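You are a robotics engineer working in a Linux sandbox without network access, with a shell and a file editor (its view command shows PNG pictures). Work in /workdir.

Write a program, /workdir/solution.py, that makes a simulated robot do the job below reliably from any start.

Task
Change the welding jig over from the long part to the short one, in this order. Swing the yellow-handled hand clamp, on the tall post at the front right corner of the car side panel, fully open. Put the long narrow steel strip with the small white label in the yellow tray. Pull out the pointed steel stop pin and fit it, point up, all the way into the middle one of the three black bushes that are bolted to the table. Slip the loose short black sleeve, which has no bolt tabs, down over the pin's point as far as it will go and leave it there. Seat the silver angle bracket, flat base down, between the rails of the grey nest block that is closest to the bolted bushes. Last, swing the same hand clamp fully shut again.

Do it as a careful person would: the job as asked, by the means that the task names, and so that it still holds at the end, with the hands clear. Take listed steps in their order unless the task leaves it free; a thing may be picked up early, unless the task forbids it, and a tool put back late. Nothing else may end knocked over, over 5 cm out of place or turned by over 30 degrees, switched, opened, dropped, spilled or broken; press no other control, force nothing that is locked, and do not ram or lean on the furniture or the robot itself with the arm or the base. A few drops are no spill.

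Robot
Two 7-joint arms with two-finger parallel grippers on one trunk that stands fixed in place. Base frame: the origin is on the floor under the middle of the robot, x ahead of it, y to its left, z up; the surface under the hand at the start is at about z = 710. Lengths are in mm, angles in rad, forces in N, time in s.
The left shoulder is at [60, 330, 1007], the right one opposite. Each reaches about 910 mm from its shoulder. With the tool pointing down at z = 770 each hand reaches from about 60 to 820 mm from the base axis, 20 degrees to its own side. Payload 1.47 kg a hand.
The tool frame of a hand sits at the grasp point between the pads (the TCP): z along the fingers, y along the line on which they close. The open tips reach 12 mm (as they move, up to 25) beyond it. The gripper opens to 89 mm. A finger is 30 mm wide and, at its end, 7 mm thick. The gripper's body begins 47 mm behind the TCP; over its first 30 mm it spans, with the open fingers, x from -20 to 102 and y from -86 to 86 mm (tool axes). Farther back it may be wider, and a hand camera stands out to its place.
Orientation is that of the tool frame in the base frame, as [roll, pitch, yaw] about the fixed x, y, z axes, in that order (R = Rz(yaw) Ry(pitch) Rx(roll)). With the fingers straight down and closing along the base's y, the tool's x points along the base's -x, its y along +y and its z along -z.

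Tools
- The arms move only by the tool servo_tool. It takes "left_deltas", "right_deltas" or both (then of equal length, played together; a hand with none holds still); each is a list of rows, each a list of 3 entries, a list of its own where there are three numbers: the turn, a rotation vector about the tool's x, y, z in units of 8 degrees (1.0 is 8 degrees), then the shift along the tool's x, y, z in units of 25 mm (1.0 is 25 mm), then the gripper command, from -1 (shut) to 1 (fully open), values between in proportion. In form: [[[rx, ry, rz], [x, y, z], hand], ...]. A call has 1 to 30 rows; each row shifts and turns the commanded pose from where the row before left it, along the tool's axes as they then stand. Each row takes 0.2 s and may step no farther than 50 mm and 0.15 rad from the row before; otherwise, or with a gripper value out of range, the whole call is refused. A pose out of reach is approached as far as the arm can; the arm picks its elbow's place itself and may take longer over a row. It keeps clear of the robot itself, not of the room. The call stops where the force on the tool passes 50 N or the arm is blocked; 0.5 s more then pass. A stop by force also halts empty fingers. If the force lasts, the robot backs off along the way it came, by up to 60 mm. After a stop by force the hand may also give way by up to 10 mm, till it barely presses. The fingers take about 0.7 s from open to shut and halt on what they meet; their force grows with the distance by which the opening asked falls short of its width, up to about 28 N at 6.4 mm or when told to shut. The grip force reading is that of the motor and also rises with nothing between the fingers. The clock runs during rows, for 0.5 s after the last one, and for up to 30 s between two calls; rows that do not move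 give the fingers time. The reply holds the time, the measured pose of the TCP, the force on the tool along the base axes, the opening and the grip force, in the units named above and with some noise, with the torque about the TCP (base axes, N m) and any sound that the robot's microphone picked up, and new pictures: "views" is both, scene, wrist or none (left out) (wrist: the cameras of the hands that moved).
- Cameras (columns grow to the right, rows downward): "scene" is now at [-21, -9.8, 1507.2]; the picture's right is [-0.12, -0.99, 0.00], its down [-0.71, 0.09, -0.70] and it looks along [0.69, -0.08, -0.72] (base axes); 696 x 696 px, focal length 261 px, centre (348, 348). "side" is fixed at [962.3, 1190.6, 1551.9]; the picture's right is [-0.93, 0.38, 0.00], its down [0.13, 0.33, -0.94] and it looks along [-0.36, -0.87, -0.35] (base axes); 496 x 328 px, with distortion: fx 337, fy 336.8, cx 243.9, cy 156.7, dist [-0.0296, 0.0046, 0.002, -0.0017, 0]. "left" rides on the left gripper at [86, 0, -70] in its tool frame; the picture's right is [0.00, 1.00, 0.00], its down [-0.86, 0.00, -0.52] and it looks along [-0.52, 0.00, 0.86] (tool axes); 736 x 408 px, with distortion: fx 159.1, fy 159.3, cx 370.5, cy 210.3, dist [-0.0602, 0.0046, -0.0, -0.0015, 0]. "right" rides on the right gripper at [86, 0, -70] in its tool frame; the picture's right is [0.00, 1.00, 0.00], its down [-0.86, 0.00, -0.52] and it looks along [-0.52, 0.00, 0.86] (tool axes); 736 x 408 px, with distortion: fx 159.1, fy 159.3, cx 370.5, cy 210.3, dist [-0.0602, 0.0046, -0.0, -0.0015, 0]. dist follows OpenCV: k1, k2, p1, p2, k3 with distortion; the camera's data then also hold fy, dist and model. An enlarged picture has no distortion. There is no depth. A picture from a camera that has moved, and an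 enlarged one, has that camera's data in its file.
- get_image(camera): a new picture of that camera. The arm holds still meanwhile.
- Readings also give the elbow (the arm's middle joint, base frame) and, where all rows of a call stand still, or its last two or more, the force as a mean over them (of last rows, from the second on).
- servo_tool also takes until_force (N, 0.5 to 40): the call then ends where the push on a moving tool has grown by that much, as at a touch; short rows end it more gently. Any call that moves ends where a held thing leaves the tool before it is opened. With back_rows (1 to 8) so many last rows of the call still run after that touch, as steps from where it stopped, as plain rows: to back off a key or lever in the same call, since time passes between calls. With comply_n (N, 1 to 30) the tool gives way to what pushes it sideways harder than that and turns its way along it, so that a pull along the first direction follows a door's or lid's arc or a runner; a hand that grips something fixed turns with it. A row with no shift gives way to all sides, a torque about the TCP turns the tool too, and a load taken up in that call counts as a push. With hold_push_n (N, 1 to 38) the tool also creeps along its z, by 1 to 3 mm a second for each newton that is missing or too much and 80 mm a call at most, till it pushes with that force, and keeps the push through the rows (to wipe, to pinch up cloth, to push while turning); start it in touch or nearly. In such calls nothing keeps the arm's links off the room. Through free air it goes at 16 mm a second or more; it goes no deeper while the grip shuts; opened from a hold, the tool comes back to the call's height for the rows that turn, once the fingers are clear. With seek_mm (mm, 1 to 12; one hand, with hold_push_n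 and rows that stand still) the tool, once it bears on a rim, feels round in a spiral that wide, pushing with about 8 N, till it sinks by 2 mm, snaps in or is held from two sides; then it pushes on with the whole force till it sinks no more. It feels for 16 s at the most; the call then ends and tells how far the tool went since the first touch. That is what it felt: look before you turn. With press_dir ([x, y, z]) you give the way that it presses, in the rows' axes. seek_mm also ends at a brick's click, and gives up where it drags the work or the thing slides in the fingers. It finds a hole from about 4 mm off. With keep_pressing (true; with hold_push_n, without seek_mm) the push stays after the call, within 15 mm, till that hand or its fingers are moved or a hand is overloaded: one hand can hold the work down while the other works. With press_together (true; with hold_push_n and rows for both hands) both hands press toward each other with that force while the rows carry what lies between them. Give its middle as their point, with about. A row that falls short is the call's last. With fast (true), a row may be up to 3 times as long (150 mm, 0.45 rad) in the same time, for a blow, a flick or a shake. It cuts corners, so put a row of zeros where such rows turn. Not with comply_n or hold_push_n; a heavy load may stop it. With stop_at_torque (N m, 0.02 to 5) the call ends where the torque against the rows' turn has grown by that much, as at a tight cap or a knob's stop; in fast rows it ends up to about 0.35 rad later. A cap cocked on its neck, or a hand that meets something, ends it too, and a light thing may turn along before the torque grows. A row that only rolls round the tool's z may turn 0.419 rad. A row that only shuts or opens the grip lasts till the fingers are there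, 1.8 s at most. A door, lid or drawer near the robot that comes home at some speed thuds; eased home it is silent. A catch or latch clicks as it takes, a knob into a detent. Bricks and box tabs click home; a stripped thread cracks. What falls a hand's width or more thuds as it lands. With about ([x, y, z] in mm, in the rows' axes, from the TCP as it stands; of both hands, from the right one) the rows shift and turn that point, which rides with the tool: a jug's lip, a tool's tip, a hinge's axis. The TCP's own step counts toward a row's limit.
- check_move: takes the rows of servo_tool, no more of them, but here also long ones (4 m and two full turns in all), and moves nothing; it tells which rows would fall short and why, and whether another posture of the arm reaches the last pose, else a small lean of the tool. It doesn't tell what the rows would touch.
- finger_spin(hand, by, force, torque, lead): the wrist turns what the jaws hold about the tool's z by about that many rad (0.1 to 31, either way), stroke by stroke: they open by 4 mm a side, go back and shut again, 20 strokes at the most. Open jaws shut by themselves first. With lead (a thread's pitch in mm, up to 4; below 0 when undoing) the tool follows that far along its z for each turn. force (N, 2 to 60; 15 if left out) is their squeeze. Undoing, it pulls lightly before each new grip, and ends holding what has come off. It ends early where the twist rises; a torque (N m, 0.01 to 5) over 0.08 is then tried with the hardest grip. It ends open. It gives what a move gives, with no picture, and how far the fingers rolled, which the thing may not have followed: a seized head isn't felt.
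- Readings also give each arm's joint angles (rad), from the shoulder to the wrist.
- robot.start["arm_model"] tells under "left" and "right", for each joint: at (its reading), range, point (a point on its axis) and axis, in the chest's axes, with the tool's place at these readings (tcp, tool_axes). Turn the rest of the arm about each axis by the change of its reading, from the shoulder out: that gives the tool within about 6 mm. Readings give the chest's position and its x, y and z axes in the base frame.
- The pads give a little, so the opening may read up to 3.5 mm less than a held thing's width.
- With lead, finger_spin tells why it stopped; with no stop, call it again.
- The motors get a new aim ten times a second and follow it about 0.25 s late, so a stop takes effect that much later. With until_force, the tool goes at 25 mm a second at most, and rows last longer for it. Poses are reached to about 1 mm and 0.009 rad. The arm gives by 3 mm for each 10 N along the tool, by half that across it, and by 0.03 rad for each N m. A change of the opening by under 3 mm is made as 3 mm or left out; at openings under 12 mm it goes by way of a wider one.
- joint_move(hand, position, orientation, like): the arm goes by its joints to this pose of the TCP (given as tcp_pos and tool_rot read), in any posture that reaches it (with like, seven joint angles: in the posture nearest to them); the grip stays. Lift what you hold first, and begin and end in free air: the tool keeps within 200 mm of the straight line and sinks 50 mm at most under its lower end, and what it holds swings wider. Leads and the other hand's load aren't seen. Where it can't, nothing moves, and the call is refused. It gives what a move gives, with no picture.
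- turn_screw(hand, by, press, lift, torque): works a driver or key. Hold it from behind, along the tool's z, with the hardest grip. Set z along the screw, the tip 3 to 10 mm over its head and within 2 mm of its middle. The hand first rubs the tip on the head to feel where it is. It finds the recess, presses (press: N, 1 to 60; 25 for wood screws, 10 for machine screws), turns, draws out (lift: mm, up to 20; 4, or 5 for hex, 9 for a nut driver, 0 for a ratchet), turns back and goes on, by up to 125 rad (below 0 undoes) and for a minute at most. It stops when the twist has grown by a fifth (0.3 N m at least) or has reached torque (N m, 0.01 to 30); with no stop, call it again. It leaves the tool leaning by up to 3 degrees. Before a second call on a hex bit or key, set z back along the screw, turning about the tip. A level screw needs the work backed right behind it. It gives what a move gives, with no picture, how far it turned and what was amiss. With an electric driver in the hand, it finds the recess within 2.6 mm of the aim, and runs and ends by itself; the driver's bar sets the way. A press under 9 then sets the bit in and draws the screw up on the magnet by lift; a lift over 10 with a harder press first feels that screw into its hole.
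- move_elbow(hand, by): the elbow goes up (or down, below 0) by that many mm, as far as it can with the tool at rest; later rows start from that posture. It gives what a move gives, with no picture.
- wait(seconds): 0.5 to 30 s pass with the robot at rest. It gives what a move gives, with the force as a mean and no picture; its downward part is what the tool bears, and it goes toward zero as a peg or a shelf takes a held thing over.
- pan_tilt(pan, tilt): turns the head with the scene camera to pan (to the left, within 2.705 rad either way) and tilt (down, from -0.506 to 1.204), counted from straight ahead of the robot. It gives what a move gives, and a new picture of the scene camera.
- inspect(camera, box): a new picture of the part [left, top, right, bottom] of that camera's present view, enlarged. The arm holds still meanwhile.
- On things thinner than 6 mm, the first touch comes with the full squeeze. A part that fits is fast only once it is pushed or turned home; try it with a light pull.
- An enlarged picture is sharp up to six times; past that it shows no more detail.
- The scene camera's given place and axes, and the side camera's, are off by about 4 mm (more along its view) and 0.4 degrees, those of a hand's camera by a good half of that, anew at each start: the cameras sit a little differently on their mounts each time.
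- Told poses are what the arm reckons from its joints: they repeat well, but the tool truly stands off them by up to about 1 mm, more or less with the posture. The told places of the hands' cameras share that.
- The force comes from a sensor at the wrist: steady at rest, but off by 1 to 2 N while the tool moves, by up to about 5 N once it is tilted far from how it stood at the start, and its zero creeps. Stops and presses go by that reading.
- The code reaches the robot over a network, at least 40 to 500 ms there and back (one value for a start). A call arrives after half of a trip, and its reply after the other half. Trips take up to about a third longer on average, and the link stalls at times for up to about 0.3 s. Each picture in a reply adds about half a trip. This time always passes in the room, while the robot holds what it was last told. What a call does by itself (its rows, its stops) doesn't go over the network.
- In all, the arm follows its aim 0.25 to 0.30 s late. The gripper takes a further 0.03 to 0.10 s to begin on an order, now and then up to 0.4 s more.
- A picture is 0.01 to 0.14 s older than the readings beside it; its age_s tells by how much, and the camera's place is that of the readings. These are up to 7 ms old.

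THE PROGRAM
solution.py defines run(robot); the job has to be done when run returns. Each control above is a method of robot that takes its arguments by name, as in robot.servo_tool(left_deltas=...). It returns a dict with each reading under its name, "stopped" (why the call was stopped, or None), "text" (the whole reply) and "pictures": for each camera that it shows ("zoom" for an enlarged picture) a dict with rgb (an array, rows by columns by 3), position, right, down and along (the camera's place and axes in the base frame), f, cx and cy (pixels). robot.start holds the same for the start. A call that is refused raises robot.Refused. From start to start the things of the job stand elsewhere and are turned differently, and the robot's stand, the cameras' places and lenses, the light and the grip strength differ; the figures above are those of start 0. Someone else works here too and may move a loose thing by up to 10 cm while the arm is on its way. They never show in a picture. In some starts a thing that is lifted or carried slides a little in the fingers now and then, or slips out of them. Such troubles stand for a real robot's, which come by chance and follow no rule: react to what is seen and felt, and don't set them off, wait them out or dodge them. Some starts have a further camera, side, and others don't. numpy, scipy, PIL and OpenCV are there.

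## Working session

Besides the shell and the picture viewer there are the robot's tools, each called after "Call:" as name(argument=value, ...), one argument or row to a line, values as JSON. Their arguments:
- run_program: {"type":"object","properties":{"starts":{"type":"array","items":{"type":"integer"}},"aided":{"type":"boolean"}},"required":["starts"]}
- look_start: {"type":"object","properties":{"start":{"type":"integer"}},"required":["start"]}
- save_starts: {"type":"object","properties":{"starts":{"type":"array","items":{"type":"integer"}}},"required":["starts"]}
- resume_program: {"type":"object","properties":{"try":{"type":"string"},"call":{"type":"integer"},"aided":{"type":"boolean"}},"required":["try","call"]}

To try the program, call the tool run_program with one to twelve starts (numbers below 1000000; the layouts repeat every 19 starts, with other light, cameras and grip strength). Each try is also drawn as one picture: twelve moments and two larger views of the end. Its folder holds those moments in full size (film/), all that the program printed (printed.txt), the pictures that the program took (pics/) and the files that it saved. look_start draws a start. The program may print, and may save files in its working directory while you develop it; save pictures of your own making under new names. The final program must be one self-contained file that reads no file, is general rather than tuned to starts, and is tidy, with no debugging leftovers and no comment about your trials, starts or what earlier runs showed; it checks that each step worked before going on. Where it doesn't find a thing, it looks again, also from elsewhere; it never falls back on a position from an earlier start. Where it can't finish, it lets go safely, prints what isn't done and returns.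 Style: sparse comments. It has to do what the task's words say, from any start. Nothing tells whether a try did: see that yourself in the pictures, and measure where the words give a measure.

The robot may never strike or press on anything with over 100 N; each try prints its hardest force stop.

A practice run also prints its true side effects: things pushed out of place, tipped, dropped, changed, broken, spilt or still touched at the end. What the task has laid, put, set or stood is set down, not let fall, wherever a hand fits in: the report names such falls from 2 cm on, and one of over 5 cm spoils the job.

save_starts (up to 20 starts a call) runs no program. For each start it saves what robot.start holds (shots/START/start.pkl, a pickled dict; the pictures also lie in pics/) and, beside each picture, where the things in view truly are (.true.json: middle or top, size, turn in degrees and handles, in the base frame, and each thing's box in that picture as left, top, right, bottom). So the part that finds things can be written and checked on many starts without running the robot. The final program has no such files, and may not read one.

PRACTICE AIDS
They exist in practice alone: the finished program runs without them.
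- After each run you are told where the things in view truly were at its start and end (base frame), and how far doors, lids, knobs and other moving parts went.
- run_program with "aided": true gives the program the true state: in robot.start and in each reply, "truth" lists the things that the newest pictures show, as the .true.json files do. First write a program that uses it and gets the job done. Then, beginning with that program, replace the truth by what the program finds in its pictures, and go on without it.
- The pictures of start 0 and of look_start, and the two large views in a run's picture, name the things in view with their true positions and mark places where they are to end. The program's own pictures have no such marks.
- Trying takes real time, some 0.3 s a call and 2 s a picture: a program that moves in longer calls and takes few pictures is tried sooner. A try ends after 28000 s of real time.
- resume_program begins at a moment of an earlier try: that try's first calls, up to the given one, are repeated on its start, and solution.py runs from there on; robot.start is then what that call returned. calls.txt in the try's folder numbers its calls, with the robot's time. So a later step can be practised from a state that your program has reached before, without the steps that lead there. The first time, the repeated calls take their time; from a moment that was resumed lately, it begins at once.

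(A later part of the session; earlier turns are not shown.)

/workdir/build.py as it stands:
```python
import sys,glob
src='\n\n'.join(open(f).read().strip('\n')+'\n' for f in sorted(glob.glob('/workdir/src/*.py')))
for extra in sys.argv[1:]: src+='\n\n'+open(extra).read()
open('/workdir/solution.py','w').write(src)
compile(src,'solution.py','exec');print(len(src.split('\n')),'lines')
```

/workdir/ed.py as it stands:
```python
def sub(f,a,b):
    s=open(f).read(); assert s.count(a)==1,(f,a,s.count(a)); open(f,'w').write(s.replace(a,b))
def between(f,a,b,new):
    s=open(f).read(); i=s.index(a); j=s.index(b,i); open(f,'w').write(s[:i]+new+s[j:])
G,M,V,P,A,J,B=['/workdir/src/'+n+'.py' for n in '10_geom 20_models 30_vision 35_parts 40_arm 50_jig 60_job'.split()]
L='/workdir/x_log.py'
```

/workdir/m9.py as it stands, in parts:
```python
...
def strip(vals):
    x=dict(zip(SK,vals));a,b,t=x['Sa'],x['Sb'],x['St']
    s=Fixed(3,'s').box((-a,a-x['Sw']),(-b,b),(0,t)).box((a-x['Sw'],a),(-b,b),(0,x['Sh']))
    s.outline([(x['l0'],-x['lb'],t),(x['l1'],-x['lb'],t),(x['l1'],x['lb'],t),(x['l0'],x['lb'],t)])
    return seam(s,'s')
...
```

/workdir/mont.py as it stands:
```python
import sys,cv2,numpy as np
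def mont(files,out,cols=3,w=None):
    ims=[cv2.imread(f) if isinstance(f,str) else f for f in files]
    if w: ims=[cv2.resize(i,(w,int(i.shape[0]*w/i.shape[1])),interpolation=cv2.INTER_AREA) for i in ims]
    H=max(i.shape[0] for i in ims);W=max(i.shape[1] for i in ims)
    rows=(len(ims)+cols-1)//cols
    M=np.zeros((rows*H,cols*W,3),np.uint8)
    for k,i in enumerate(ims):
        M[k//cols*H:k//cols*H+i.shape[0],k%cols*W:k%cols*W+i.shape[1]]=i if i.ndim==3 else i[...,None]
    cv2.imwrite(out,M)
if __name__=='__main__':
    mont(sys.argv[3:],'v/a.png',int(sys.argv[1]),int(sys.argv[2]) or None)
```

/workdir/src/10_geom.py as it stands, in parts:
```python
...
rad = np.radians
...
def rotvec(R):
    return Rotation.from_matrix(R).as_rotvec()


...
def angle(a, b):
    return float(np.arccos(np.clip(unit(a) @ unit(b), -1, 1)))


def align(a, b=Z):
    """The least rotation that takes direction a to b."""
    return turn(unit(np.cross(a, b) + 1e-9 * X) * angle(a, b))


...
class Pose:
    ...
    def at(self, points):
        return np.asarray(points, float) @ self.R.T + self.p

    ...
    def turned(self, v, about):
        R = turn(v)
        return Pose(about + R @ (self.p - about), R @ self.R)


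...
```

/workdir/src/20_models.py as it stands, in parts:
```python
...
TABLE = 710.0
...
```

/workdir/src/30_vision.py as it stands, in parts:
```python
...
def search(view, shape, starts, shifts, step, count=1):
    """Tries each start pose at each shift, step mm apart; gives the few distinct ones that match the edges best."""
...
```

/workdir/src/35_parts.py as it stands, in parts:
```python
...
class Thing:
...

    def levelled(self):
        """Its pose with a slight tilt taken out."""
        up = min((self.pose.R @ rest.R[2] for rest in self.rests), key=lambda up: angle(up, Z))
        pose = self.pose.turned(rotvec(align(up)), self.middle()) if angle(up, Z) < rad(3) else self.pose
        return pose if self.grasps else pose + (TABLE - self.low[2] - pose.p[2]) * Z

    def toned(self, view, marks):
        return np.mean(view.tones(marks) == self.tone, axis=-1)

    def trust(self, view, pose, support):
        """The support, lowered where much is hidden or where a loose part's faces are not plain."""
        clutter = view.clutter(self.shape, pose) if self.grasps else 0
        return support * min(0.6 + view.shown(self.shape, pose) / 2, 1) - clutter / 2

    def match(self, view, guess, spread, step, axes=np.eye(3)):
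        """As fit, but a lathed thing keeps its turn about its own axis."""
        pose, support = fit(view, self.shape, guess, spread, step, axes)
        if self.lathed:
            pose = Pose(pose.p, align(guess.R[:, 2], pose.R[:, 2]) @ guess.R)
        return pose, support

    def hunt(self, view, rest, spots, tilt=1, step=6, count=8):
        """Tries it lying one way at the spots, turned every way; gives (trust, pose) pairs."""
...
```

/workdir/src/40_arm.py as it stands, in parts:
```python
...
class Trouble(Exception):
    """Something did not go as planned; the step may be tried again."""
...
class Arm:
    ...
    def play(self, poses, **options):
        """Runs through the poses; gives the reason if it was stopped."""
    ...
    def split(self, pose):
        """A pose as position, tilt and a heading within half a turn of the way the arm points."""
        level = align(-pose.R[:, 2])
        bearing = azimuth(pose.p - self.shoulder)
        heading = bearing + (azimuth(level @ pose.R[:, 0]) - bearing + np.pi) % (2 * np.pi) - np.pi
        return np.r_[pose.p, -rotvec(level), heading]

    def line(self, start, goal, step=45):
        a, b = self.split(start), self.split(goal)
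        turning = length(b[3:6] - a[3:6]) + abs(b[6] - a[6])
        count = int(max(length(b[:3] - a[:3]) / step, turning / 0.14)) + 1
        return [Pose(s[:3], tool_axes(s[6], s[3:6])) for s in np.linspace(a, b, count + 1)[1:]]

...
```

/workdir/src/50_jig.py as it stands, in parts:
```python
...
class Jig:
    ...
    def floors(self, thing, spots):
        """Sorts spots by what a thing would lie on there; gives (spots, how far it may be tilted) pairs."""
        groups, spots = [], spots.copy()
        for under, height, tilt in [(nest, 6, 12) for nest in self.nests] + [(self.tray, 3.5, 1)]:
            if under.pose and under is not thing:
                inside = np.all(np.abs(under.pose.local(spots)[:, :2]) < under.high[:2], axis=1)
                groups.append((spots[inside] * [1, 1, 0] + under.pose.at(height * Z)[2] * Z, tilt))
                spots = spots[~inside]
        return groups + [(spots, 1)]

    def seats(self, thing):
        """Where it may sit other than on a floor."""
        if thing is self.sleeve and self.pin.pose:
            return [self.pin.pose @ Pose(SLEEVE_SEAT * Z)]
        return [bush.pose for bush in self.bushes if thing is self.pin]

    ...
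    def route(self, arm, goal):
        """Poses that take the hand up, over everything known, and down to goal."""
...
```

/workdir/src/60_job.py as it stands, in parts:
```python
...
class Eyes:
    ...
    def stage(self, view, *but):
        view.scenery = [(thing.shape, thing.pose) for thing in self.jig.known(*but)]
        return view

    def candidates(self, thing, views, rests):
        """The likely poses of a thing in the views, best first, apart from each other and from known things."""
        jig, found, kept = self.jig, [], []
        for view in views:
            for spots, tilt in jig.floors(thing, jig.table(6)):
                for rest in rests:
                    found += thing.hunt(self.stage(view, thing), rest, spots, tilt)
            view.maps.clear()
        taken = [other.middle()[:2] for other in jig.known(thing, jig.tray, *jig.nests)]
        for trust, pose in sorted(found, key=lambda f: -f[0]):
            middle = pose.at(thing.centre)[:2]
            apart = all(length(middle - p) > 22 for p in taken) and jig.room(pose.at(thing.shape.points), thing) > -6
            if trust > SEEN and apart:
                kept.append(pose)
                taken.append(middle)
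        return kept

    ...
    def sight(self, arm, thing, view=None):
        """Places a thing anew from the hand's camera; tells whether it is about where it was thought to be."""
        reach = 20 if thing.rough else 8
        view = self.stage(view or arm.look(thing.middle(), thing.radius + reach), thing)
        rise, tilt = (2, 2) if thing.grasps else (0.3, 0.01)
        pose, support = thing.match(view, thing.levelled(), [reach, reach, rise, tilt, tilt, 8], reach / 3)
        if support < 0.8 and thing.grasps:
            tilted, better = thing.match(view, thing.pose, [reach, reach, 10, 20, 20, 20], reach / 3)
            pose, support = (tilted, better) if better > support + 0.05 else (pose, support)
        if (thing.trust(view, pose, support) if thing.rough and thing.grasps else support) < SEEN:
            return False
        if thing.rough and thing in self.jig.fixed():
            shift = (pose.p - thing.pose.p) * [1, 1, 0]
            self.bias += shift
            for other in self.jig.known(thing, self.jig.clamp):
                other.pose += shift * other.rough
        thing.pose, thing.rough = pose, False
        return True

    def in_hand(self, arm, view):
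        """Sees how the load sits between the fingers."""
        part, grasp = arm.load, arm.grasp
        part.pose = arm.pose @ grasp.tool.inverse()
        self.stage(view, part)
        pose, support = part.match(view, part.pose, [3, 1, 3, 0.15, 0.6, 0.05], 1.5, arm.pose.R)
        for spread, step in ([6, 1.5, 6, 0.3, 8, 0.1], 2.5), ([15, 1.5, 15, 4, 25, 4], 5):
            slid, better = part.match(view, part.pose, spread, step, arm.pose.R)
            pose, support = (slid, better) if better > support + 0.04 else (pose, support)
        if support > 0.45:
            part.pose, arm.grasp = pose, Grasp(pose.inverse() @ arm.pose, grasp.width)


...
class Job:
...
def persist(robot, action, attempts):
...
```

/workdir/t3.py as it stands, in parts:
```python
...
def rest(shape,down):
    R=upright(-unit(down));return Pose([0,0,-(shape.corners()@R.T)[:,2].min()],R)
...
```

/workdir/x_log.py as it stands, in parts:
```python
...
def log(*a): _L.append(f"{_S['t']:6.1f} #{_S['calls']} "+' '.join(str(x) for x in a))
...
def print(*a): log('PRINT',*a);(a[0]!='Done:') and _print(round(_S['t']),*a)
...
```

```bash
cd /workdir && python3 - <<'E'
from ed import *
between(P,'    def levelled(self):','    def toned(','')
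sub(J,'[(nest, 6, 12) for nest in self.nests]','[(nest, 0, 12) for nest in self.nests]')
sub(J,'''    def seats(self, thing):''','''    def grounded(self, thing, pose):
        """The pose laid flat on what is under it; None if a loose part is far from lying so."""
        middle = pose.at(thing.centre)
        up = min((pose.R @ rest.R[2] for rest in thing.rests), key=lambda up: angle(up, Z))
        pose = pose.turned(rotvec(align(up)), middle)
        floor = max(spots[0, 2] for spots, _ in self.floors(thing, np.array([[*middle[:2], TABLE]])) if len(spots))
        drop = pose.at(thing.corners)[:, 2].min() - floor
        return pose + -drop * Z if not thing.grasps or (abs(drop) < 6 and angle(up, Z) < rad(3.5)) else None

    def seats(self, thing):''')
sub(B,'found += thing.hunt(self.stage(view, thing), rest, spots, tilt)','found += thing.hunt(self.stage(view, thing), rest, spots + tilt // 2 * Z, tilt)')
between(B,'''        rise, tilt = (2, 2) if thing.grasps''','''        if (thing.trust(view, pose, support)''','''
        def homed(guess):
            flat = self.jig.grounded(thing, guess)
            rise, tilt = (0.2, 0.1) if flat else (2, 2)
            return thing.match(view, flat or guess, [reach, reach, rise, tilt, tilt, 8], reach / 3)

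        pose, support = homed(thing.pose)
        if support < 0.8 and thing.grasps:
            tilted, better = thing.match(view, thing.pose, [reach, reach, 10, 20, 20, 20], reach / 3)
            if better > support + 0.05:
                pose, support = homed(tilted)
''')
between(B,'''        pose, support = part.match(view, part.pose, [3, 1, 3''','''        if support > 0.45:''','''        pose, support = part.match(view, part.pose, [3, 1, 0.3, 0.15, 0.6, 0.05], 1.5, arm.pose.R)
        for spread, step in ([6, 1.5, 6, 0.3, 8, 0.1], 2.5), ([15, 1.5, 15, 4, 25, 4], 5):
            slid, better = part.match(view, part.pose, spread, step, arm.pose.R)
            pose, support = (slid, better) if better > support + 0.05 else (pose, support)
''')
E
grep -h "in hand" runs/01[689]_*/log.txt | python3 -c "
import sys,re,numpy as np
for l in sys.stdin:
    m=re.search(r'in hand (\w+) \[(.*?)\] d \[(.*?)\] \[(.*?)\] err \[(.*?)\]',l)
    if not m: continue
    d=np.array(m[3].split(),float);r=np.array(m[4].split(),float)
    if np.linalg.norm(d)>2.2 or np.linalg.norm(r)>2: print(l.strip()[:170])
"
```

```text
163.6 #80 in hand pin [0.56, 0.67, 0.46] d [ 0.1 -1.8  4.5] [ 1.6  0.7 -0. ] err [-4.3 -2.9 -7.3] tilt 4 yaw -44.0
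165.5 #82 in hand pin [0.64, 0.9, 0.82] d [ 5.3  0.3 -7.7] [ 2.1 -0.2  0. ] err [-0.3 -0.   0.7] tilt 2 yaw -44.0
175.2 #83 in hand pin [0.56, 0.83, 0.68] d [ 6.9 -1.6 -4.7] [ 3.2 -0.3  0.1] err [0.2 0.  2.3] tilt 4 yaw -44.0
180.0 #81 in hand strip [0.83, 0.83, 0.83] d [0.4 0.1 2.7] [-0.3 -0.3  0.1] err [ 0.  -0.2  1.9] tilt 1 yaw 113.0
182.0 #83 in hand strip [0.81, 0.82, 0.87] d [-0.  -0.1  0.8] [ 0.5 -2.  -0.1] err [ 0.2 -0.   1.1] tilt 1 yaw 113.0
225.2 #105 in hand pin [0.39, 0.61, 0.59] d [-1.7 -2.1  9.3] [ 1.   1.6 -0.1] err [-5.5 -4.  -9.9] tilt 4 yaw -43.0
227.4 #107 in hand pin [0.59, 0.58, 0.65] d [-2.6  0.1  4.1] [-0.1  8.5 -0.4] err [ -7.6  -6.  -13.9] tilt 2 yaw -43.0
238.3 #115 in hand pin [0.56, 0.62, 0.55] d [ 6.1  0.6 -9.2] [ 1.7 -3.5 -0.1] err [-3.3 -3.4 -4.3] tilt 7 yaw -43.0
116.4 #44 in hand strip [0.87, 0.95, 0.94] d [ 0.4 -0.1  2.8] [-0.6 -1.6  0. ] err [-1.  -0.7  1.2] tilt 1 yaw 125.0
171.9 #67 in hand pin [0.97, 0.94, 0.94] d [-0.5  0.1  2.8] [-0.1 -0.6 -0. ] err [-1.1 -0.2 -1. ] tilt 0 yaw -42.0
98.8 #42 in hand strip [0.81, 0.82, 0.95] d [ 1.3  0.5 -1.1] [-0.5 -2.1 -0.8] err [ 1.3 -1.9  2.5] tilt 1 yaw -128.0
112.3 #42 in hand strip [0.82, 0.82, 0.92] d [ 1.3  0.  -0.3] [ 0.2 -2.6 -0. ] err [-0.7 -0.6  0.3] tilt 0 yaw -160.0
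121.0 #47 in hand strip [0.85, 0.86, 0.9] d [-0.1  0.1 -0.6] [-0.1  2.1  0.5] err [-0.1  0.2  0.8] tilt 2 yaw -160.0
202.2 #111 in hand bracket [0.79, 0.79, 0.78] d [-1.3 -0.2  2. ] [-0. -1.  0.] err [-0.8  3.1 -0.3] tilt 2 yaw 90.0
125.7 #49 in hand strip [0.77, 0.84, 0.86] d [-1.2 -0.3  3.6] [ 0.2 -1.8 -0. ] err [-0.8 -2.9  3.6] tilt 3 yaw 156.0
217.0 #97 in hand sleeve [0.83, 0.85, 0.85] d [ 0.8  2.2 -0.1] [0.  0.4 0. ] err [ 1.8 -3.7  3.6] tilt 1 yaw -178.0
219.0 #99 in hand sleeve [0.81, 0.89, 0.89] d [-0.3 -0.   0.2] [0.  2.1 0. ] err [ 1.9 -4.   3.2] tilt 1 yaw -178.0
244.1 #116 in hand sleeve [0.76, 0.89, 0.89] d [-0.7  2.1  0.2] [ 0.2 -6.6  0. ] err [ 1.5 -2.8  4.3] tilt 6 yaw -158.0
278.2 #137 in hand bracket [0.61, 0.69, 0.69] d [ 0.8  1.6 -1.3] [ 0.2  0.2 -0.2] err [-1.6 -4.1  4.1] tilt 1 yaw 90.0
310.3 #163 in hand bracket [0.65, 0.64, 0.64] d [ 0.9  0.8 -3.3] [ 0.  -1.8  0. ] err [-2.9 -4.8  6.8] tilt 3 yaw 90.0
329.2 #178 in hand bracket [0.57, 0.72, 0.71] d [-0.1  0.5 -3. ] [ 0.1 -8.7  0. ] err [-2.2 -4.3  7. ] tilt 9 yaw 90.0
482.5 #256 in hand bracket [0.53, 0.54, 0.73] d [1.9 1.9 0. ] [ 0.8 -1.2 -0.8] err [2.  3.8 3.6] tilt 1 yaw 89.0
521.7 #288 in hand bracket [0.59, 0.69, 0.69] d [-0.2 -0.  -1.6] [-0.  -7.3  0. ] err [1.6 3.7 4.8] tilt 7 yaw 89.0
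597.3 #340 in hand bracket [0.52, 0.62, 0.69] d [-0.6  0.1 -1.5] [-0.2 -8.7 -0.1] err [1.3 3.7 4. ] tilt 9 yaw 89.0
608.7 #349 in hand bracket [0.55, 0.67, 0.75] d [-0.2  0.4 -1.8] [ 0.9 -9.4  0.1] err [1.7 3.7 4.9] tilt 9 yaw 89.0
```

```bash
cd /workdir && grep -B2 -A1 "STOP.*left the tool" runs/01*/log.txt | cut -c1-170 | grep -v "^--" | grep -v "sight\|plan"
```

```text
runs/018_start14/log.txt- 239.9 #93 feel 5 False left [-0.2 -0.2 -0.6] f [-0.2  0.   0.1] tq [-0.2 -0.3  0. ]
runs/018_start14/log.txt- 242.2 #94 grip left 0 -> 42.5 p [427.6  83.1 743.3] f [-0.3 -0.2  0.4] q [-0.2  0.5  0.7  2.3 -0.6  0.6  0.5]
runs/018_start14/log.txt: 244.6 #95    STOP servo_tool stopped in row 5 (left hand): the held thing left the tool; the commanded pose is now the measured one
runs/018_start14/log.txt- 244.6 #95 feel 20 True left [ 0.4 -0.2  0.8] f [-0.4  0.4  0.1] tq [-0.7 -0.5 -0.1]
runs/018_start14/log.txt- 274.6 #106 feel 5 False left [-0.2 -0.4 -0.5] f [-0.4  0.1  0.3] tq [-0.2 -0.6  0. ]
runs/018_start14/log.txt- 276.5 #107 grip left 0 -> 40.0 p [428.3  85.5 742.2] f [-0.3  0.5  0. ] q [-0.2  0.5  0.7  2.3 -0.7  0.5  0.5]
runs/018_start14/log.txt: 278.5 #108    STOP servo_tool stopped in row 5 (left hand): the held thing left the tool; the commanded pose is now the measured one
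runs/018_start14/log.txt- 278.5 #108 feel 20 True left [0.  0.6 6. ] f [-0.4  0.   0. ] tq [ 0.  -0.5 -0.1]
runs/018_start6/log.txt- 228.5 #103 grip left 0 -> 2.9 p [452.5 221.4 748.7] f [ 0.  -0.5  0.4] q [-0.3  0.3  0.5  2.5 -0.3  0.5 -0.4]
runs/018_start6/log.txt: 232.6 #105    STOP servo_tool stopped in row 5 (left hand): the held thing left the tool; the commanded pose is now the measured one
runs/018_start6/log.txt- 232.6 #105 feel 20 True left [0.2 0.8 0.1] f [-0.2 -0.4  0.3] tq [ 0.4 -0.4 -0.1]
runs/018_start7/log.txt- 186.4 #82 feel 5 False left [-1.5 -0.3  0.2] f [ 0.2 -0.1 -0.1] tq [0.2 0.4 0.3]
runs/018_start7/log.txt- 188.4 #83 grip left 0 -> 42.8 p [379.6 109.2 742.4] f [ 0.   0.  -0.3] q [ 0.3  0.2  0.3  2.5 -0.2  0.4 -0. ]
runs/018_start7/log.txt: 190.8 #84    STOP servo_tool stopped in row 5 (left hand): the held thing left the tool; the commanded pose is now the measured one
runs/018_start7/log.txt- 190.8 #84 feel 20 True left [-0.9  0.5 -0.2] f [-0.1  0.  -0.3] tq [ 0.1 -0.1  0.2]
runs/018_start7/log.txt- 259.6 #121 feel 20 False left [0.  0.2 0.4] f [ 0.2  0.  -1.7] tq [0.  0.3 0.3]
runs/018_start7/log.txt: 262.2 #122    STOP servo_tool stopped in row 9 (left hand): the held thing left the tool; the commanded pose is now the measured one
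runs/018_start7/log.txt- 262.2 #122 travel TROUBLE the left hand did not get there (stopped in row 9 (left hand): the held thing left the tool; the commanded pose is now 
runs/018_start7/log.txt- 383.9 #181 lower TROUBLE the nest cannot be made out
runs/018_start7/log.txt: 388.8 #182    STOP servo_tool stopped in row 13 (left hand): the held thing left the tool; the commanded pose is now the measured one
runs/018_start7/log.txt- 388.8 #182 travel TROUBLE the left hand did not get there (stopped in row 13 (left hand): the held thing left the tool; the commanded pose is now
runs/019_start11/log.txt-  64.7 #20 feel 8 False left [ 0.2 -1.   0.3] f [-0.2  0.4 -0.1] tq [0.8 0.2 0.1]
runs/019_start11/log.txt-  66.3 #21 grip right 0 -> 27.3 p [ 746.4  -70.5 1310.7] f [ 0.1 -0.1 -0.3] q [-1.8 -0.6  1.9  1.6  0.2 -0.2  0.3]
runs/019_start11/log.txt:  69.0 #22    STOP servo_tool stopped in row 10 (right hand): the held thing left the tool; the commanded pose is now the measured one
runs/019_start11/log.txt-  69.0 #22 pulled True 0.0 f [0.2 0.  0.1] open 0.0
runs/019_start11/log.txt-  88.6 #35 feel 8 False left [-0.7 -0.8  0.3] f [-0.1  0.1  0. ] tq [0.8 0.2 0.3]
runs/019_start11/log.txt-  90.2 #36 grip right 0 -> 27.3 p [ 746.6  -70.5 1310.2] f [-0.2 -1.1 -0.2] q [-1.9 -0.6  1.9  1.6  0.1 -0.2  0.4]
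runs/019_start11/log.txt:  93.2 #37    STOP servo_tool stopped in row 11 (right hand): the held thing left the tool; the commanded pose is now the measured one
runs/019_start11/log.txt-  93.2 #37 pulled True -1.1 f [-0.2  0.   0.1] open 0.0
runs/019_start16/log.txt- 353.2 #190 grip left 0 -> 2.9 p [417.4 437.2 754.2] f [ 0.  -0.2  0.5] q [-0.1  0.2 -0.1  2.6  0.1  0.4  1.2]
runs/019_start16/log.txt: 356.3 #192    STOP servo_tool stopped in row 5 (left hand): the held thing left the tool; the commanded pose is now the measured one
runs/019_start16/log.txt- 356.3 #192 feel 20 True left [ 0.5  0.4 -0.1] f [ 0.2 -0.6  0.2] tq [0.9 0.3 0. ]
runs/019_start7/log.txt- 175.3 #83 feel 5 False left [-0.4  0.5 -0.2] f [ 0.1  0.1 -0.4] tq [0.  0.3 0.2]
runs/019_start7/log.txt- 176.9 #84 grip left 0 -> 42.8 p [378.4 108.6 742.6] f [ 0.3 -0.1 -0.3] q [ 0.3  0.2  0.3  2.6 -0.2  0.4 -0.1]
runs/019_start7/log.txt: 179.1 #85    STOP servo_tool stopped in row 5 (left hand): the held thing left the tool; the commanded pose is now the measured one
runs/019_start7/log.txt- 179.1 #85 feel 20 True left [-0.3  0.3 -0.8] f [ 0.3 -0.1 -0.4] tq [0.1 0.5 0.2]
```

```bash
cd /workdir && cat > x_drop.py <<'E'
DROP=('strip','pin','sleeve','bracket');SEED=1
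_trv=Job.travel;_dropped=set()
def _trv2(s,arm,goal):
    part=arm.load
    if part and part.name in DROP and part.name not in _dropped:
        _dropped.add(part.name);rng=np.random.default_rng(int(abs(arm.mount.p[0])*1000)+SEED+len(_dropped))
        goals=s.jig.route(arm,goal);poses=[p for a,b in zip([arm.aim,*goals],goals) for p in arm.line(a,b,45)]
        k=int(rng.uniform(0,1)*len(poses));arm.play(poses[:k]);arm.width=arm.grasp.width+14
        arm.play(poses[k:k+2]);arm.width=0;arm.play([arm.aim]*4);arm.slipped=True;log('DROPPED',part.name,arm.pose.p)
        raise Trouble('induced drop '+part.name)
    return _trv(s,arm,goal)
Job.travel=_trv2
_steps=Job.steps
def _steps2(s):
    def soft(name,f):
        def g():
            r=persist(s.arms[0].robot,f,6)
            if not r: print('FAILED',name)
            return True
        return name,g
    return [soft(*x) for x in _steps(s)[1:-1]]
Job.steps=_steps2
E
python3 build.py x_log.py x_drop.py
```

```text
1498 lines
```

Call:
run_program(
  starts=[0,3,5,8,9,12],
  aided=true,
)

```text
start 0: the program ran to its end; ended at 507 s after 196 calls; force stops 0; side effects: pin tray was pushed out of place; picture: runs/023_start0/film.png
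truly, at the start (base frame, mm): front right hand clamp middle [773.0, -68.0, 1195.0], turned to -0.0 degrees (shut 0.0, open 75.0); test coupon middle [555.0, 323.0, 760.0], turned -90.0 degrees; pin tray middle [324.0, -143.0, 727.0], turned -69.0 degrees; locating pin middle [530.0, -280.0, 750.0], turned -90.0 degrees; middle pin bush top [530.0, 100.0, 710.0], turned -90.0 degrees; spare bush middle [408.0, 35.0, 725.0], turned -128.0 degrees; gusset bracket middle [407.0, 262.0, 728.0], turned 117.0 degrees; right bracket nest top [550.0, 340.0, 740.0], turned -90.0 degrees
truly, at the end (base frame, mm): front right hand clamp middle [773.0, -68.0, 1195.0], turned to -0.0 degrees (shut 0.0, open 75.0); test coupon middle [323.0, -232.0, 726.0], turned 172.0 degrees; pin tray middle [322.0, -231.0, 727.0], turned -68.0 degrees; locating pin middle [530.0, 100.0, 750.0], turned -44.0 degrees; middle pin bush top [530.0, 100.0, 710.0], turned -90.0 degrees; spare bush middle [531.0, 99.0, 789.0], turned -95.0 degrees; gusset bracket middle [550.0, 340.0, 758.0], turned 90.0 degrees; right bracket nest top [550.0, 340.0, 740.0], turned -90.0 degrees
truly, parts that move: front right hand clamp turns from 0 (shut) to 75 (open) degrees: -0 at the start, -0 to -0 on the way, -0 at the end
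72 Trouble: induced drop strip
190 Trouble: induced drop pin
267 Trouble: induced drop sleeve
341 Trouble: induced drop bracket
423 Trouble: the left hand did not get there (out of reach)
t 507 calls 196 cpu 241 MB 203

start 3: the program ran to its end; ended at 1211 s after 430 calls; force stops 0; side effects: spare bush tipped; pin tray was pushed out of place; picture: runs/023_start3/film.png
truly, at the start (base frame, mm): front right hand clamp middle [773.0, -68.0, 1195.0], turned to -0.0 degrees (shut 0.0, open 75.0); test coupon middle [555.0, 323.0, 760.0], turned -90.0 degrees; pin tray middle [437.0, -78.0, 727.0], turned 83.0 degrees; locating pin middle [530.0, -280.0, 750.0], turned -90.0 degrees; middle pin bush top [530.0, 100.0, 710.0], turned -90.0 degrees; spare bush middle [358.0, 130.0, 725.0], turned -141.0 degrees; gusset bracket middle [363.0, 229.0, 728.0], turned -18.0 degrees; right bracket nest top [550.0, 340.0, 740.0], turned -90.0 degrees
truly, at the end (base frame, mm): front right hand clamp middle [773.0, -68.0, 1195.0], turned to -0.0 degrees (shut 0.0, open 75.0); test coupon middle [472.0, 86.0, 722.0], turned -91.0 degrees; pin tray middle [526.0, -36.0, 727.0], turned 90.0 degrees; locating pin middle [625.0, -140.0, 722.0], turned -110.0 degrees; middle pin bush top [530.0, 100.0, 710.0], turned -90.0 degrees; spare bush middle [531.0, 100.0, 755.0], turned -68.0 degrees; gusset bracket middle [551.0, 340.0, 758.0], turned 91.0 degrees; right bracket nest top [550.0, 340.0, 740.0], turned -90.0 degrees
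truly, parts that move: front right hand clamp turns from 0 (shut) to 75 (open) degrees: -0 at the start, -0 to -0 on the way, -0 at the end
65 Trouble: induced drop strip
116 Trouble: the fingers missed the strip
171 Trouble: the fingers missed the strip
215 Trouble: there is no room to take the strip
257 Trouble: there is no room to take the strip
301 Trouble: there is no room to take the strip
301 FAILED put the strip in the tray
320 Trouble: induced drop pin
448 Trouble: the pin is not to be seen
574 Trouble: the pin is not to be seen
703 Trouble: the pin is not to be seen
838 Trouble: the pin is not to be seen
969 Trouble: the pin is not to be seen
969 FAILED fit the pin into the middle bush
993 Trouble: induced drop sleeve
1130 FAILED slip the sleeve over the pin
1149 Trouble: induced drop bracket
t 1211 calls 430 cpu 677 MB 419

start 5: the program ran to its end; ended at 637 s after 208 calls; force stops 0; side effects: none; picture: runs/023_start5/film.png
truly, at the start (base frame, mm): front right hand clamp middle [773.0, -68.0, 1195.0], turned to -0.0 degrees (shut 0.0, open 75.0); test coupon middle [555.0, 323.0, 760.0], turned -90.0 degrees; pin tray middle [312.0, -152.0, 727.0], turned 27.0 degrees; locating pin middle [530.0, -280.0, 750.0], turned -90.0 degrees; middle pin bush top [530.0, 100.0, 710.0], turned -90.0 degrees; spare bush middle [351.0, 33.0, 725.0], turned 29.0 degrees; gusset bracket middle [342.0, 223.0, 728.0], turned -72.0 degrees; right bracket nest top [550.0, 340.0, 740.0], turned -90.0 degrees
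truly, at the end (base frame, mm): front right hand clamp middle [773.0, -68.0, 1195.0], turned to -0.0 degrees (shut 0.0, open 75.0); test coupon middle [459.0, 211.0, 725.0], turned -44.0 degrees; pin tray middle [312.0, -152.0, 727.0], turned 27.0 degrees; locating pin middle [531.0, 100.0, 750.0], turned -91.0 degrees; middle pin bush top [530.0, 100.0, 710.0], turned -90.0 degrees; spare bush middle [531.0, 100.0, 789.0], turned 60.0 degrees; gusset bracket middle [551.0, 340.0, 758.0], turned 90.0 degrees; right bracket nest top [550.0, 340.0, 740.0], turned -90.0 degrees
truly, parts that move: front right hand clamp turns from 0 (shut) to 75 (open) degrees: -0 at the start, -0 to -0 on the way, -0 at the end
71 Trouble: induced drop strip
113 Trouble: there is no room to take the strip
157 Trouble: there is no room to take the strip
201 Trouble: there is no room to take the strip
245 Trouble: there is no room to take the strip
288 Trouble: there is no room to take the strip
288 FAILED put the strip in the tray
316 Trouble: induced drop pin
444 Trouble: induced drop sleeve
567 Trouble: induced drop bracket
t 637 calls 208 cpu 428 MB 410

start 8: the program ran to its end; ended at 368 s after 165 calls; force stops 0; side effects: spare bush tipped; spare bush was dropped, not set down; picture: runs/023_start8/film.png
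truly, at the start (base frame, mm): front right hand clamp middle [773.0, -118.0, 1195.0], turned to -0.0 degrees (shut 0.0, open 75.0); test coupon middle [555.0, 273.0, 760.0], turned -90.0 degrees; pin tray middle [297.0, -322.0, 727.0], turned -7.0 degrees; locating pin middle [530.0, -330.0, 750.0], turned -90.0 degrees; middle pin bush top [530.0, 50.0, 710.0], turned -90.0 degrees; spare bush middle [408.0, -2.0, 725.0], turned 35.0 degrees; gusset bracket middle [404.0, 229.0, 728.0], turned 150.0 degrees; right bracket nest top [550.0, 290.0, 740.0], turned -90.0 degrees
truly, at the end (base frame, mm): front right hand clamp middle [773.0, -118.0, 1195.0], turned to -0.0 degrees (shut 0.0, open 75.0); test coupon middle [272.0, -320.0, 726.0], turned 83.0 degrees; pin tray middle [297.0, -322.0, 727.0], turned -7.0 degrees; locating pin middle [530.0, 50.0, 750.0], turned -41.0 degrees; middle pin bush top [530.0, 50.0, 710.0], turned -90.0 degrees; spare bush middle [530.0, 50.0, 789.0], turned 135.0 degrees; gusset bracket middle [550.0, 291.0, 758.0], turned 90.0 degrees; right bracket nest top [550.0, 290.0, 740.0], turned -90.0 degrees
truly, parts that move: front right hand clamp turns from 0 (shut) to 75 (open) degrees: -0 at the start, -0 to -0 on the way, -0 at the end
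73 Trouble: induced drop strip
178 Trouble: induced drop pin
214 Trouble: induced drop sleeve
277 Trouble: induced drop bracket
t 367 calls 165 cpu 151 MB 201

start 9: the program ran to its end; ended at 817 s after 234 calls; force stops 0; side effects: none; picture: runs/023_start9/film.png
truly, at the start (base frame, mm): front right hand clamp middle [773.0, -68.0, 1195.0], turned to -0.0 degrees (shut 0.0, open 75.0); test coupon middle [555.0, 323.0, 760.0], turned -90.0 degrees; pin tray middle [379.0, -89.0, 727.0], turned -3.0 degrees; locating pin middle [530.0, -280.0, 750.0], turned -90.0 degrees; middle pin bush top [530.0, 100.0, 710.0], turned -90.0 degrees; spare bush middle [368.0, 83.0, 725.0], turned -89.0 degrees; gusset bracket middle [351.0, 327.0, 728.0], turned -180.0 degrees; right bracket nest top [550.0, 340.0, 740.0], turned -90.0 degrees
truly, at the end (base frame, mm): front right hand clamp middle [773.0, -68.0, 1195.0], turned to -0.0 degrees (shut 0.0, open 75.0); test coupon middle [556.0, 248.0, 745.0], turned -90.0 degrees; pin tray middle [379.0, -89.0, 727.0], turned -3.0 degrees; locating pin middle [530.0, 100.0, 750.0], turned -36.0 degrees; middle pin bush top [530.0, 100.0, 710.0], turned -90.0 degrees; spare bush middle [530.0, 100.0, 790.0], turned -54.0 degrees; gusset bracket middle [551.0, 340.0, 758.0], turned 90.0 degrees; right bracket nest top [550.0, 340.0, 740.0], turned -90.0 degrees
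truly, parts that move: front right hand clamp turns from 0 (shut) to 75 (open) degrees: -0 at the start, -0 to -0 on the way, -0 at the end
68 Trouble: induced drop strip
152 Trouble: there is no room to take the strip
285 Trouble: there is no room to take the strip
383 Trouble: there is no room to take the strip
425 Trouble: there is no room to take the strip
466 Trouble: there is no room to take the strip
466 FAILED put the strip in the tray
497 Trouble: induced drop pin
560 Trouble: induced drop sleeve
616 Trouble: the fingers missed the bracket
674 Trouble: induced drop bracket
737 Trouble: the right hand did not get there (stopped in row 21 (right hand): the held thing left the tool; the commanded pose is now the measured one)
t 817 calls 234 cpu 605 MB 203

start 12: the program ran to its end; ended at 713 s after 239 calls; force stops 0; side effects: spare bush tipped; picture: runs/023_start12/film.png
truly, at the start (base frame, mm): front right hand clamp middle [873.0, -68.0, 1195.0], turned to -0.0 degrees (shut 0.0, open 75.0); test coupon middle [655.0, 323.0, 760.0], turned -90.0 degrees; pin tray middle [428.0, -231.0, 727.0], turned 62.0 degrees; locating pin middle [630.0, -280.0, 750.0], turned -90.0 degrees; middle pin bush top [630.0, 100.0, 710.0], turned -90.0 degrees; spare bush middle [485.0, 66.0, 725.0], turned 105.0 degrees; gusset bracket middle [499.0, 222.0, 728.0], turned -76.0 degrees; right bracket nest top [650.0, 340.0, 740.0], turned -90.0 degrees
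truly, at the end (base frame, mm): front right hand clamp middle [873.0, -68.0, 1195.0], turned to -0.0 degrees (shut 0.0, open 75.0); test coupon middle [481.0, -91.0, 722.0], turned -120.0 degrees; pin tray middle [430.0, -230.0, 727.0], turned 61.0 degrees; locating pin middle [630.0, 101.0, 750.0], turned -130.0 degrees; middle pin bush top [630.0, 100.0, 710.0], turned -90.0 degrees; spare bush middle [630.0, 101.0, 790.0], turned 133.0 degrees; gusset bracket middle [494.0, 236.0, 735.0], turned 86.0 degrees; right bracket nest top [650.0, 340.0, 740.0], turned -90.0 degrees
truly, parts that move: front right hand clamp turns from 0 (shut) to 75 (open) degrees: -0 at the start, -0 to -0 on the way, -0 at the end
72 Trouble: induced drop strip
121 Trouble: the hand met something beside the strip
165 Trouble: the hand met something beside the strip
212 Trouble: the hand met something beside the strip
258 Trouble: the hand met something beside the strip
303 Trouble: the hand met something beside the strip
303 FAILED put the strip in the tray
336 Trouble: induced drop pin
509 Trouble: induced drop sleeve
587 Trouble: induced drop bracket
695 Trouble: the left hand did not get there (out of reach)
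698 Trouble: the left hand did not get there (out of reach)
700 Trouble: the left hand did not get there (out of reach)
703 Trouble: the left hand did not get there (out of reach)
705 Trouble: the left hand did not get there (out of reach)
705 FAILED seat the bracket in the nest
t 713 calls 239 cpu 490 MB 414
```

```bash
cd /workdir && for s in 3 5 9 12; do echo == $s; sed -n '/DROPPED strip/,/FAILED put/p' runs/023_start$s/log.txt | cut -c1-200 | grep -v "calib\|TROUBLE" | head -24; done
```

```text
== 3
  62.8 #22 DROPPED strip [423.  -25.2 802.1]
  63.8 #23 grip left 22 -> 21.8 p [423.  -25.2 802.1] f [0.3 0.  0.1] q [ 0.2  0.4  0.6  2.1 -0.4  0.7  0.1]
  65.0 #24 PRINT Trouble: induced drop strip
  71.9 #29 spot strip 3 True [471.   82.9 709.9] tilt 0.2 yaw -90.2 err [ 0.1 -0.1 -0.2] tilt 0 yaw -90.0 
  71.9 #29 plan strip (2.4, 'left', 'w', 2.8, 'lean', 0, 'head', 0, '->', 0, -67)
 108.2 #32 sight strip True [0.66, 0.64] d [-0.1 -0.1  0. ] [471.   82.8 709.9] tilt 0.0 yaw -90.0 err [-0.  -0.2 -0.1] tilt 0 yaw -90.0 004_strip
 111.7 #34 feel 5 False left [-0.2 -1.   0. ] f [ 0.7 -0.2  0.4] tq [0.3 1.  0. ]
 113.0 #35 feel 5 False left [ 0.2 -0.5 -0.2] f [0.3 0.  0.1] tq [-0.1  0.4  0. ]
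 114.0 #36 grip left 0 -> 9.6 p [470.9  34.2 741.8] f [ 0.5 -0.7  0.9] q [ 0.   0.6  0.6  2.1 -0.5  0.6  1. ]
 115.0 #37 grip left 32 -> 31.8 p [470.9  34.8 741.2] f [0.5 0.1 0.2] q [ 0.   0.6  0.6  2.1 -0.5  0.6  1. ]
 116.3 #38 PRINT Trouble: the fingers missed the strip
 122.0 #43 spot strip 3 True [464.6  86.5 723.8] tilt 168.2 yaw -98.2 err [-7.8 -2.  -9.9] tilt 0 yaw -91.0 
 122.0 #43 plan strip (6.6, 'right', 'w', 32, 'lean', 3, 'head', 82, '->', 3, 23)
 160.6 #46 sight strip True [0.68, 0.71] d [ 6.7  1.6 -0.2] [471.3  88.  723.6] tilt 168.2 yaw -90.2 err [ -0.7  -0.4 -10.1] tilt 0 yaw -91.0 005_strip
 160.6 #46 plan strip (6.6, 'right', 'w', 32, 'lean', 3, 'head', 90, '->', 3, 23)
 162.3 #48 sight strip True [0.72, 0.78, 0.77] d [-0.2 -0.7 -1.2] [471.1  87.3 722.4] tilt 165.1 yaw -91.7 err [  0.4  -1.5 -11.1] tilt 0 yaw -91.0 006_strip
 165.8 #50 feel 5 False left [ 0.2 -0.1 -0. ] f [ 0.2  0.1 -0.3] tq [-0.2  0.3  0.1]
 167.1 #51 feel 5 False left [-0.2  0.5 -0.5] f [0.3 0.1 0. ] tq [-0.2  0.5  0. ]
 168.3 #52 grip right 0 -> 0.0 p [468.5  62.  745.8] f [ 0.3  0.1 -0.2] q [ 0.1  0.8  0.8  1.9 -0.9  0.8 -0.2]
 169.3 #53 grip right 22 -> 21.8 p [468.5  62.  745.8] f [ 0.3  0.  -0.1] q [ 0.1  0.8  0.8  1.9 -0.9  0.8 -0.2]
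 170.6 #54 PRINT Trouble: the fingers missed the strip
 179.3 #60 spot strip 3 True [471.3  85.4 710.2] tilt 1.2 yaw -90.0 err [-0.7 -0.9  0.1] tilt 0 yaw -91.0 
 179.3 #60 plan strip (3.1, 'right', 'w', 2.8, 'lean', 1, 'head', 0, '->', 0, 53)
 215.4 #63 sight strip True [0.54, 0.8, 0.73] d [ -6.3   6.7 -13.4] [465.   92.1 696.8] tilt 12.1 yaw -91.7 err [ -4.6   5.4 -13.5] tilt 0 yaw -91.0 007_strip
== 5
  68.2 #24 DROPPED strip [440.7 114.9 813.4]
  69.3 #25 grip left 22 -> 22.1 p [440.7 114.9 813.4] f [ 0.3  0.1 -0.3] q [-0.2  0.2  0.7  2.4 -0.   0.6 -0.4]
  70.6 #26 PRINT Trouble: induced drop strip
  76.5 #30 spot strip 3 True [463.4 212.6 710.8] tilt 1.9 yaw -43.0 err [ 4.   1.5 -2.2] tilt 4 yaw -44.0 
  76.5 #30 plan strip None
  76.5 #30 plan strip None
 113.1 #32 sight strip True [0.87] d [-3.7 -1.6 -0.6] [459.7 211.1 710.2] tilt 0.0 yaw -44.0 err [ 0.7  0.1 -2.8] tilt 4 yaw -44.0 005_strip
 113.1 #32 plan strip None
 113.1 #32 plan strip None
 113.1 #32 PRINT Trouble: there is no room to take the strip
 121.4 #37 spot strip 3 True [463.5 212.6 710.7] tilt 2.0 yaw -43.1 err [ 4.1  1.5 -2.3] tilt 4 yaw -44.0 
 121.4 #37 plan strip None
 121.4 #37 plan strip None
 157.4 #39 sight strip True [0.87] d [-3.4 -1.7 -0.5] [460.  210.9 710.2] tilt 0.0 yaw -44.1 err [ 1.  -0.1 -2.8] tilt 4 yaw -44.0 006_strip
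 157.4 #39 plan strip None
 157.4 #39 plan strip None
 157.4 #39 PRINT Trouble: there is no room to take the strip
 164.5 #43 spot strip 3 True [463.5 212.6 710.7] tilt 1.9 yaw -43.1 err [ 4.1  1.5 -2.3] tilt 4 yaw -44.0 
 164.5 #43 plan strip None
 164.5 #43 plan strip None
 200.6 #45 sight strip True [0.88] d [-3.5 -1.7 -0.6] [460.  211.  710.2] tilt 0.0 yaw -44.0 err [ 1.  -0.  -2.9] tilt 4 yaw -44.0 007_strip
 200.6 #45 plan strip None
 200.6 #45 plan strip None
 200.6 #45 PRINT Trouble: there is no room to take the strip
== 9
  65.6 #24 DROPPED strip [521.6 207.8 820.2]
  66.7 #25 grip left 22 -> 21.9 p [521.6 207.8 820.2] f [ 0.1 -0.3 -0.2] q [-0.3  0.3  0.5  2.2  0.   0.6  0.1]
  68.0 #26 PRINT Trouble: induced drop strip
  73.0 #30 spot strip 3 True [563.4 244.8 723.5] tilt 168.4 yaw -115.1 err [  6.4  -5.4 -33.2] tilt 30 yaw -90.0 
  73.0 #30 plan strip (7.8, 'left', 'w', 32, 'lean', 3, 'head', 65, '->', 3, -63)
 108.1 #32 sight strip False [0.21, 0.25] d [0. 0. 0.] [563.4 244.8 723.5] tilt 168.4 yaw -115.1 err [  6.4  -5.4 -33.2] tilt 30 yaw -90.0 005_strip
 108.1 #33 spot strip 1 False None  006_spot_strip
 116.4 #37 spot strip 3 True [614.5 506.1 725.9] tilt 89.0 yaw -90.9 err [ 70.5 257.9 -18.9] tilt 30 yaw -90.0 
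 116.4 #37 plan strip None
 116.4 #37 plan strip None
 152.3 #39 sight strip True [0.23, 0.64, 0.64] d [ 1.8  1.3 -2.7] [616.3 507.4 723.2] tilt 102.6 yaw -87.6 err [ 72.  259.2 -24.4] tilt 30 yaw -90.0 007_strip
 152.3 #39 plan strip None
 152.3 #39 plan strip None
 152.3 #39 PRINT Trouble: there is no room to take the strip
 158.7 #43 spot strip 3 True [228.6 676.5 725.9] tilt 91.4 yaw 72.2 err [-338.8  432.1  -19.4] tilt 30 yaw -90.0 
 158.7 #43 plan strip (6.0, 'left', 'w', 2.8, 'lean', 1, 'head', -18, '->', 0, -33)
 196.1 #46 sight strip False [0.13, 0.26, 0.28] d [0. 0. 0.] [228.6 676.5 725.9] tilt 91.4 yaw 72.2 err [-338.8  432.1  -19.4] tilt 30 yaw -90.0 008_strip
 196.1 #47 spot strip 1 False None  009_spot_strip
 203.6 #51 spot strip 3 True [475.5 704.5 758.2] tilt 92.1 yaw -85.5 err [-68.6 457.5  12.8] tilt 30 yaw -90.0 
 203.6 #51 plan strip (6.2, 'left', 'w', 2.8, 'lean', 7, 'head', 5, '->', 0, -33)
 239.1 #53 sight strip False [0.2, 0.22] d [0. 0. 0.] [475.5 704.5 758.2] tilt 92.1 yaw -85.5 err [-68.6 457.5  12.8] tilt 30 yaw -90.0 010_strip
 239.1 #54 spot strip 1 False None  011_spot_strip
 248.2 #58 spot strip 3 True [614.6 506.1 725.9] tilt 88.8 yaw -90.7 err [ 70.5 258.  -18.9] tilt 30 yaw -90.0 
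 248.2 #58 plan strip None
== 12
  69.9 #24 DROPPED strip [ 411.8 -156.2  803. ]
  71.1 #25 grip left 22 -> 22.0 p [ 411.8 -156.2  803.1] f [ 0.3  0.2 -0.1] q [ 0.3  0.7  0.7  1.8 -0.5  0.7 -0.1]
  72.4 #26 PRINT Trouble: induced drop strip
  80.3 #31 spot strip 3 True [477.9 -89.8 710. ] tilt 0.1 yaw -120.8 err [-3.1  1.2 -0.1] tilt 0 yaw -120.0 
  80.3 #31 plan strip (4.6, 'right', 'w', 2.8, 'lean', 0, 'head', -31, '->', 2, 31)
 115.9 #33 sight strip True [0.81] d [ 1.8 -1.7  0.3] [479.7 -91.6 710.3] tilt 0.1 yaw -120.3 err [-1.3 -0.6  0.3] tilt 0 yaw -120.0 005_strip
 119.5 #35 feel 5 True left [ -0.2   0.3 -10.5] f [-0.4 -0.5  1.2] tq [-0.3 -0.8  0. ]
 120.9 #36 PRINT Trouble: the hand met something beside the strip
 125.0 #40 spot strip 3 True [478.  -89.8 710. ] tilt 0.2 yaw -120.8 err [-3.1  1.2 -0.1] tilt 0 yaw -120.0 
 125.0 #40 plan strip (4.6, 'right', 'w', 2.8, 'lean', 0, 'head', -31, '->', 2, 31)
 160.1 #42 sight strip True [0.78, 0.79] d [ 2.  -1.9  0.3] [479.9 -91.7 710.3] tilt 0.0 yaw -120.4 err [-1.1 -0.7  0.2] tilt 0 yaw -120.0 006_strip
 163.9 #44 feel 5 True left [ -0.1  -2.  -11. ] f [-0.3 -0.1  0.7] tq [ 0.  -0.1 -0.1]
 165.3 #45 PRINT Trouble: the hand met something beside the strip
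 170.5 #50 spot strip 3 True [478.  -89.8 710. ] tilt 0.2 yaw -120.8 err [-3.1  1.2 -0.1] tilt 0 yaw -120.0 
 170.5 #50 plan strip (4.6, 'right', 'w', 2.8, 'lean', 0, 'head', -31, '->', 2, 31)
 206.5 #53 sight strip True [0.79, 0.79] d [ 2.1 -1.8  0.4] [480.  -91.6 710.4] tilt 0.1 yaw -120.4 err [-1.  -0.7  0.3] tilt 0 yaw -120.0 007_strip
 210.4 #55 feel 5 True left [ -0.3   0.3 -10.7] f [-0.6 -0.3  0.6] tq [-0.1 -0.7 -0.1]
 211.7 #56 PRINT Trouble: the hand met something beside the strip
 216.9 #61 spot strip 3 True [478.  -89.8 710. ] tilt 0.2 yaw -120.8 err [-3.1  1.2 -0.1] tilt 0 yaw -120.0 
 216.9 #61 plan strip (4.6, 'right', 'w', 2.8, 'lean', 0, 'head', -31, '->', 2, 31)
 253.1 #64 sight strip True [0.76, 0.77] d [ 2.  -1.6  0.3] [480.  -91.4 710.3] tilt 0.1 yaw -120.4 err [-1.1 -0.4  0.2] tilt 0 yaw -120.0 008_strip
 256.9 #66 feel 5 True left [ -0.   -0.  -10.8] f [-0.7 -0.2  0.9] tq [-0.4 -1.  -0.1]
 258.3 #67 PRINT Trouble: the hand met something beside the strip
 263.4 #72 spot strip 3 True [478.  -89.8 710. ] tilt 0.2 yaw -120.8 err [-3.1  1.2 -0.1] tilt 0 yaw -120.0 
```

```bash
cd /workdir && ls runs/023_start9/pics | sed -n '20,34p'; python3 mont.py 2 800 runs/023_start3/004_strip.jpg runs/023_start5/005_strip.jpg runs/023_start9/005_strip.jpg runs/023_start12/005_strip.jpg
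```

```text
009_zoom.png
010_zoom.json
010_zoom.png
014_zoom.json
014_zoom.png
015_zoom.json
015_zoom.png
017_zoom.json
017_zoom.png
023_zoom.json
023_zoom.png
034_zoom.json
034_zoom.png
035_zoom.json
035_zoom.png
```

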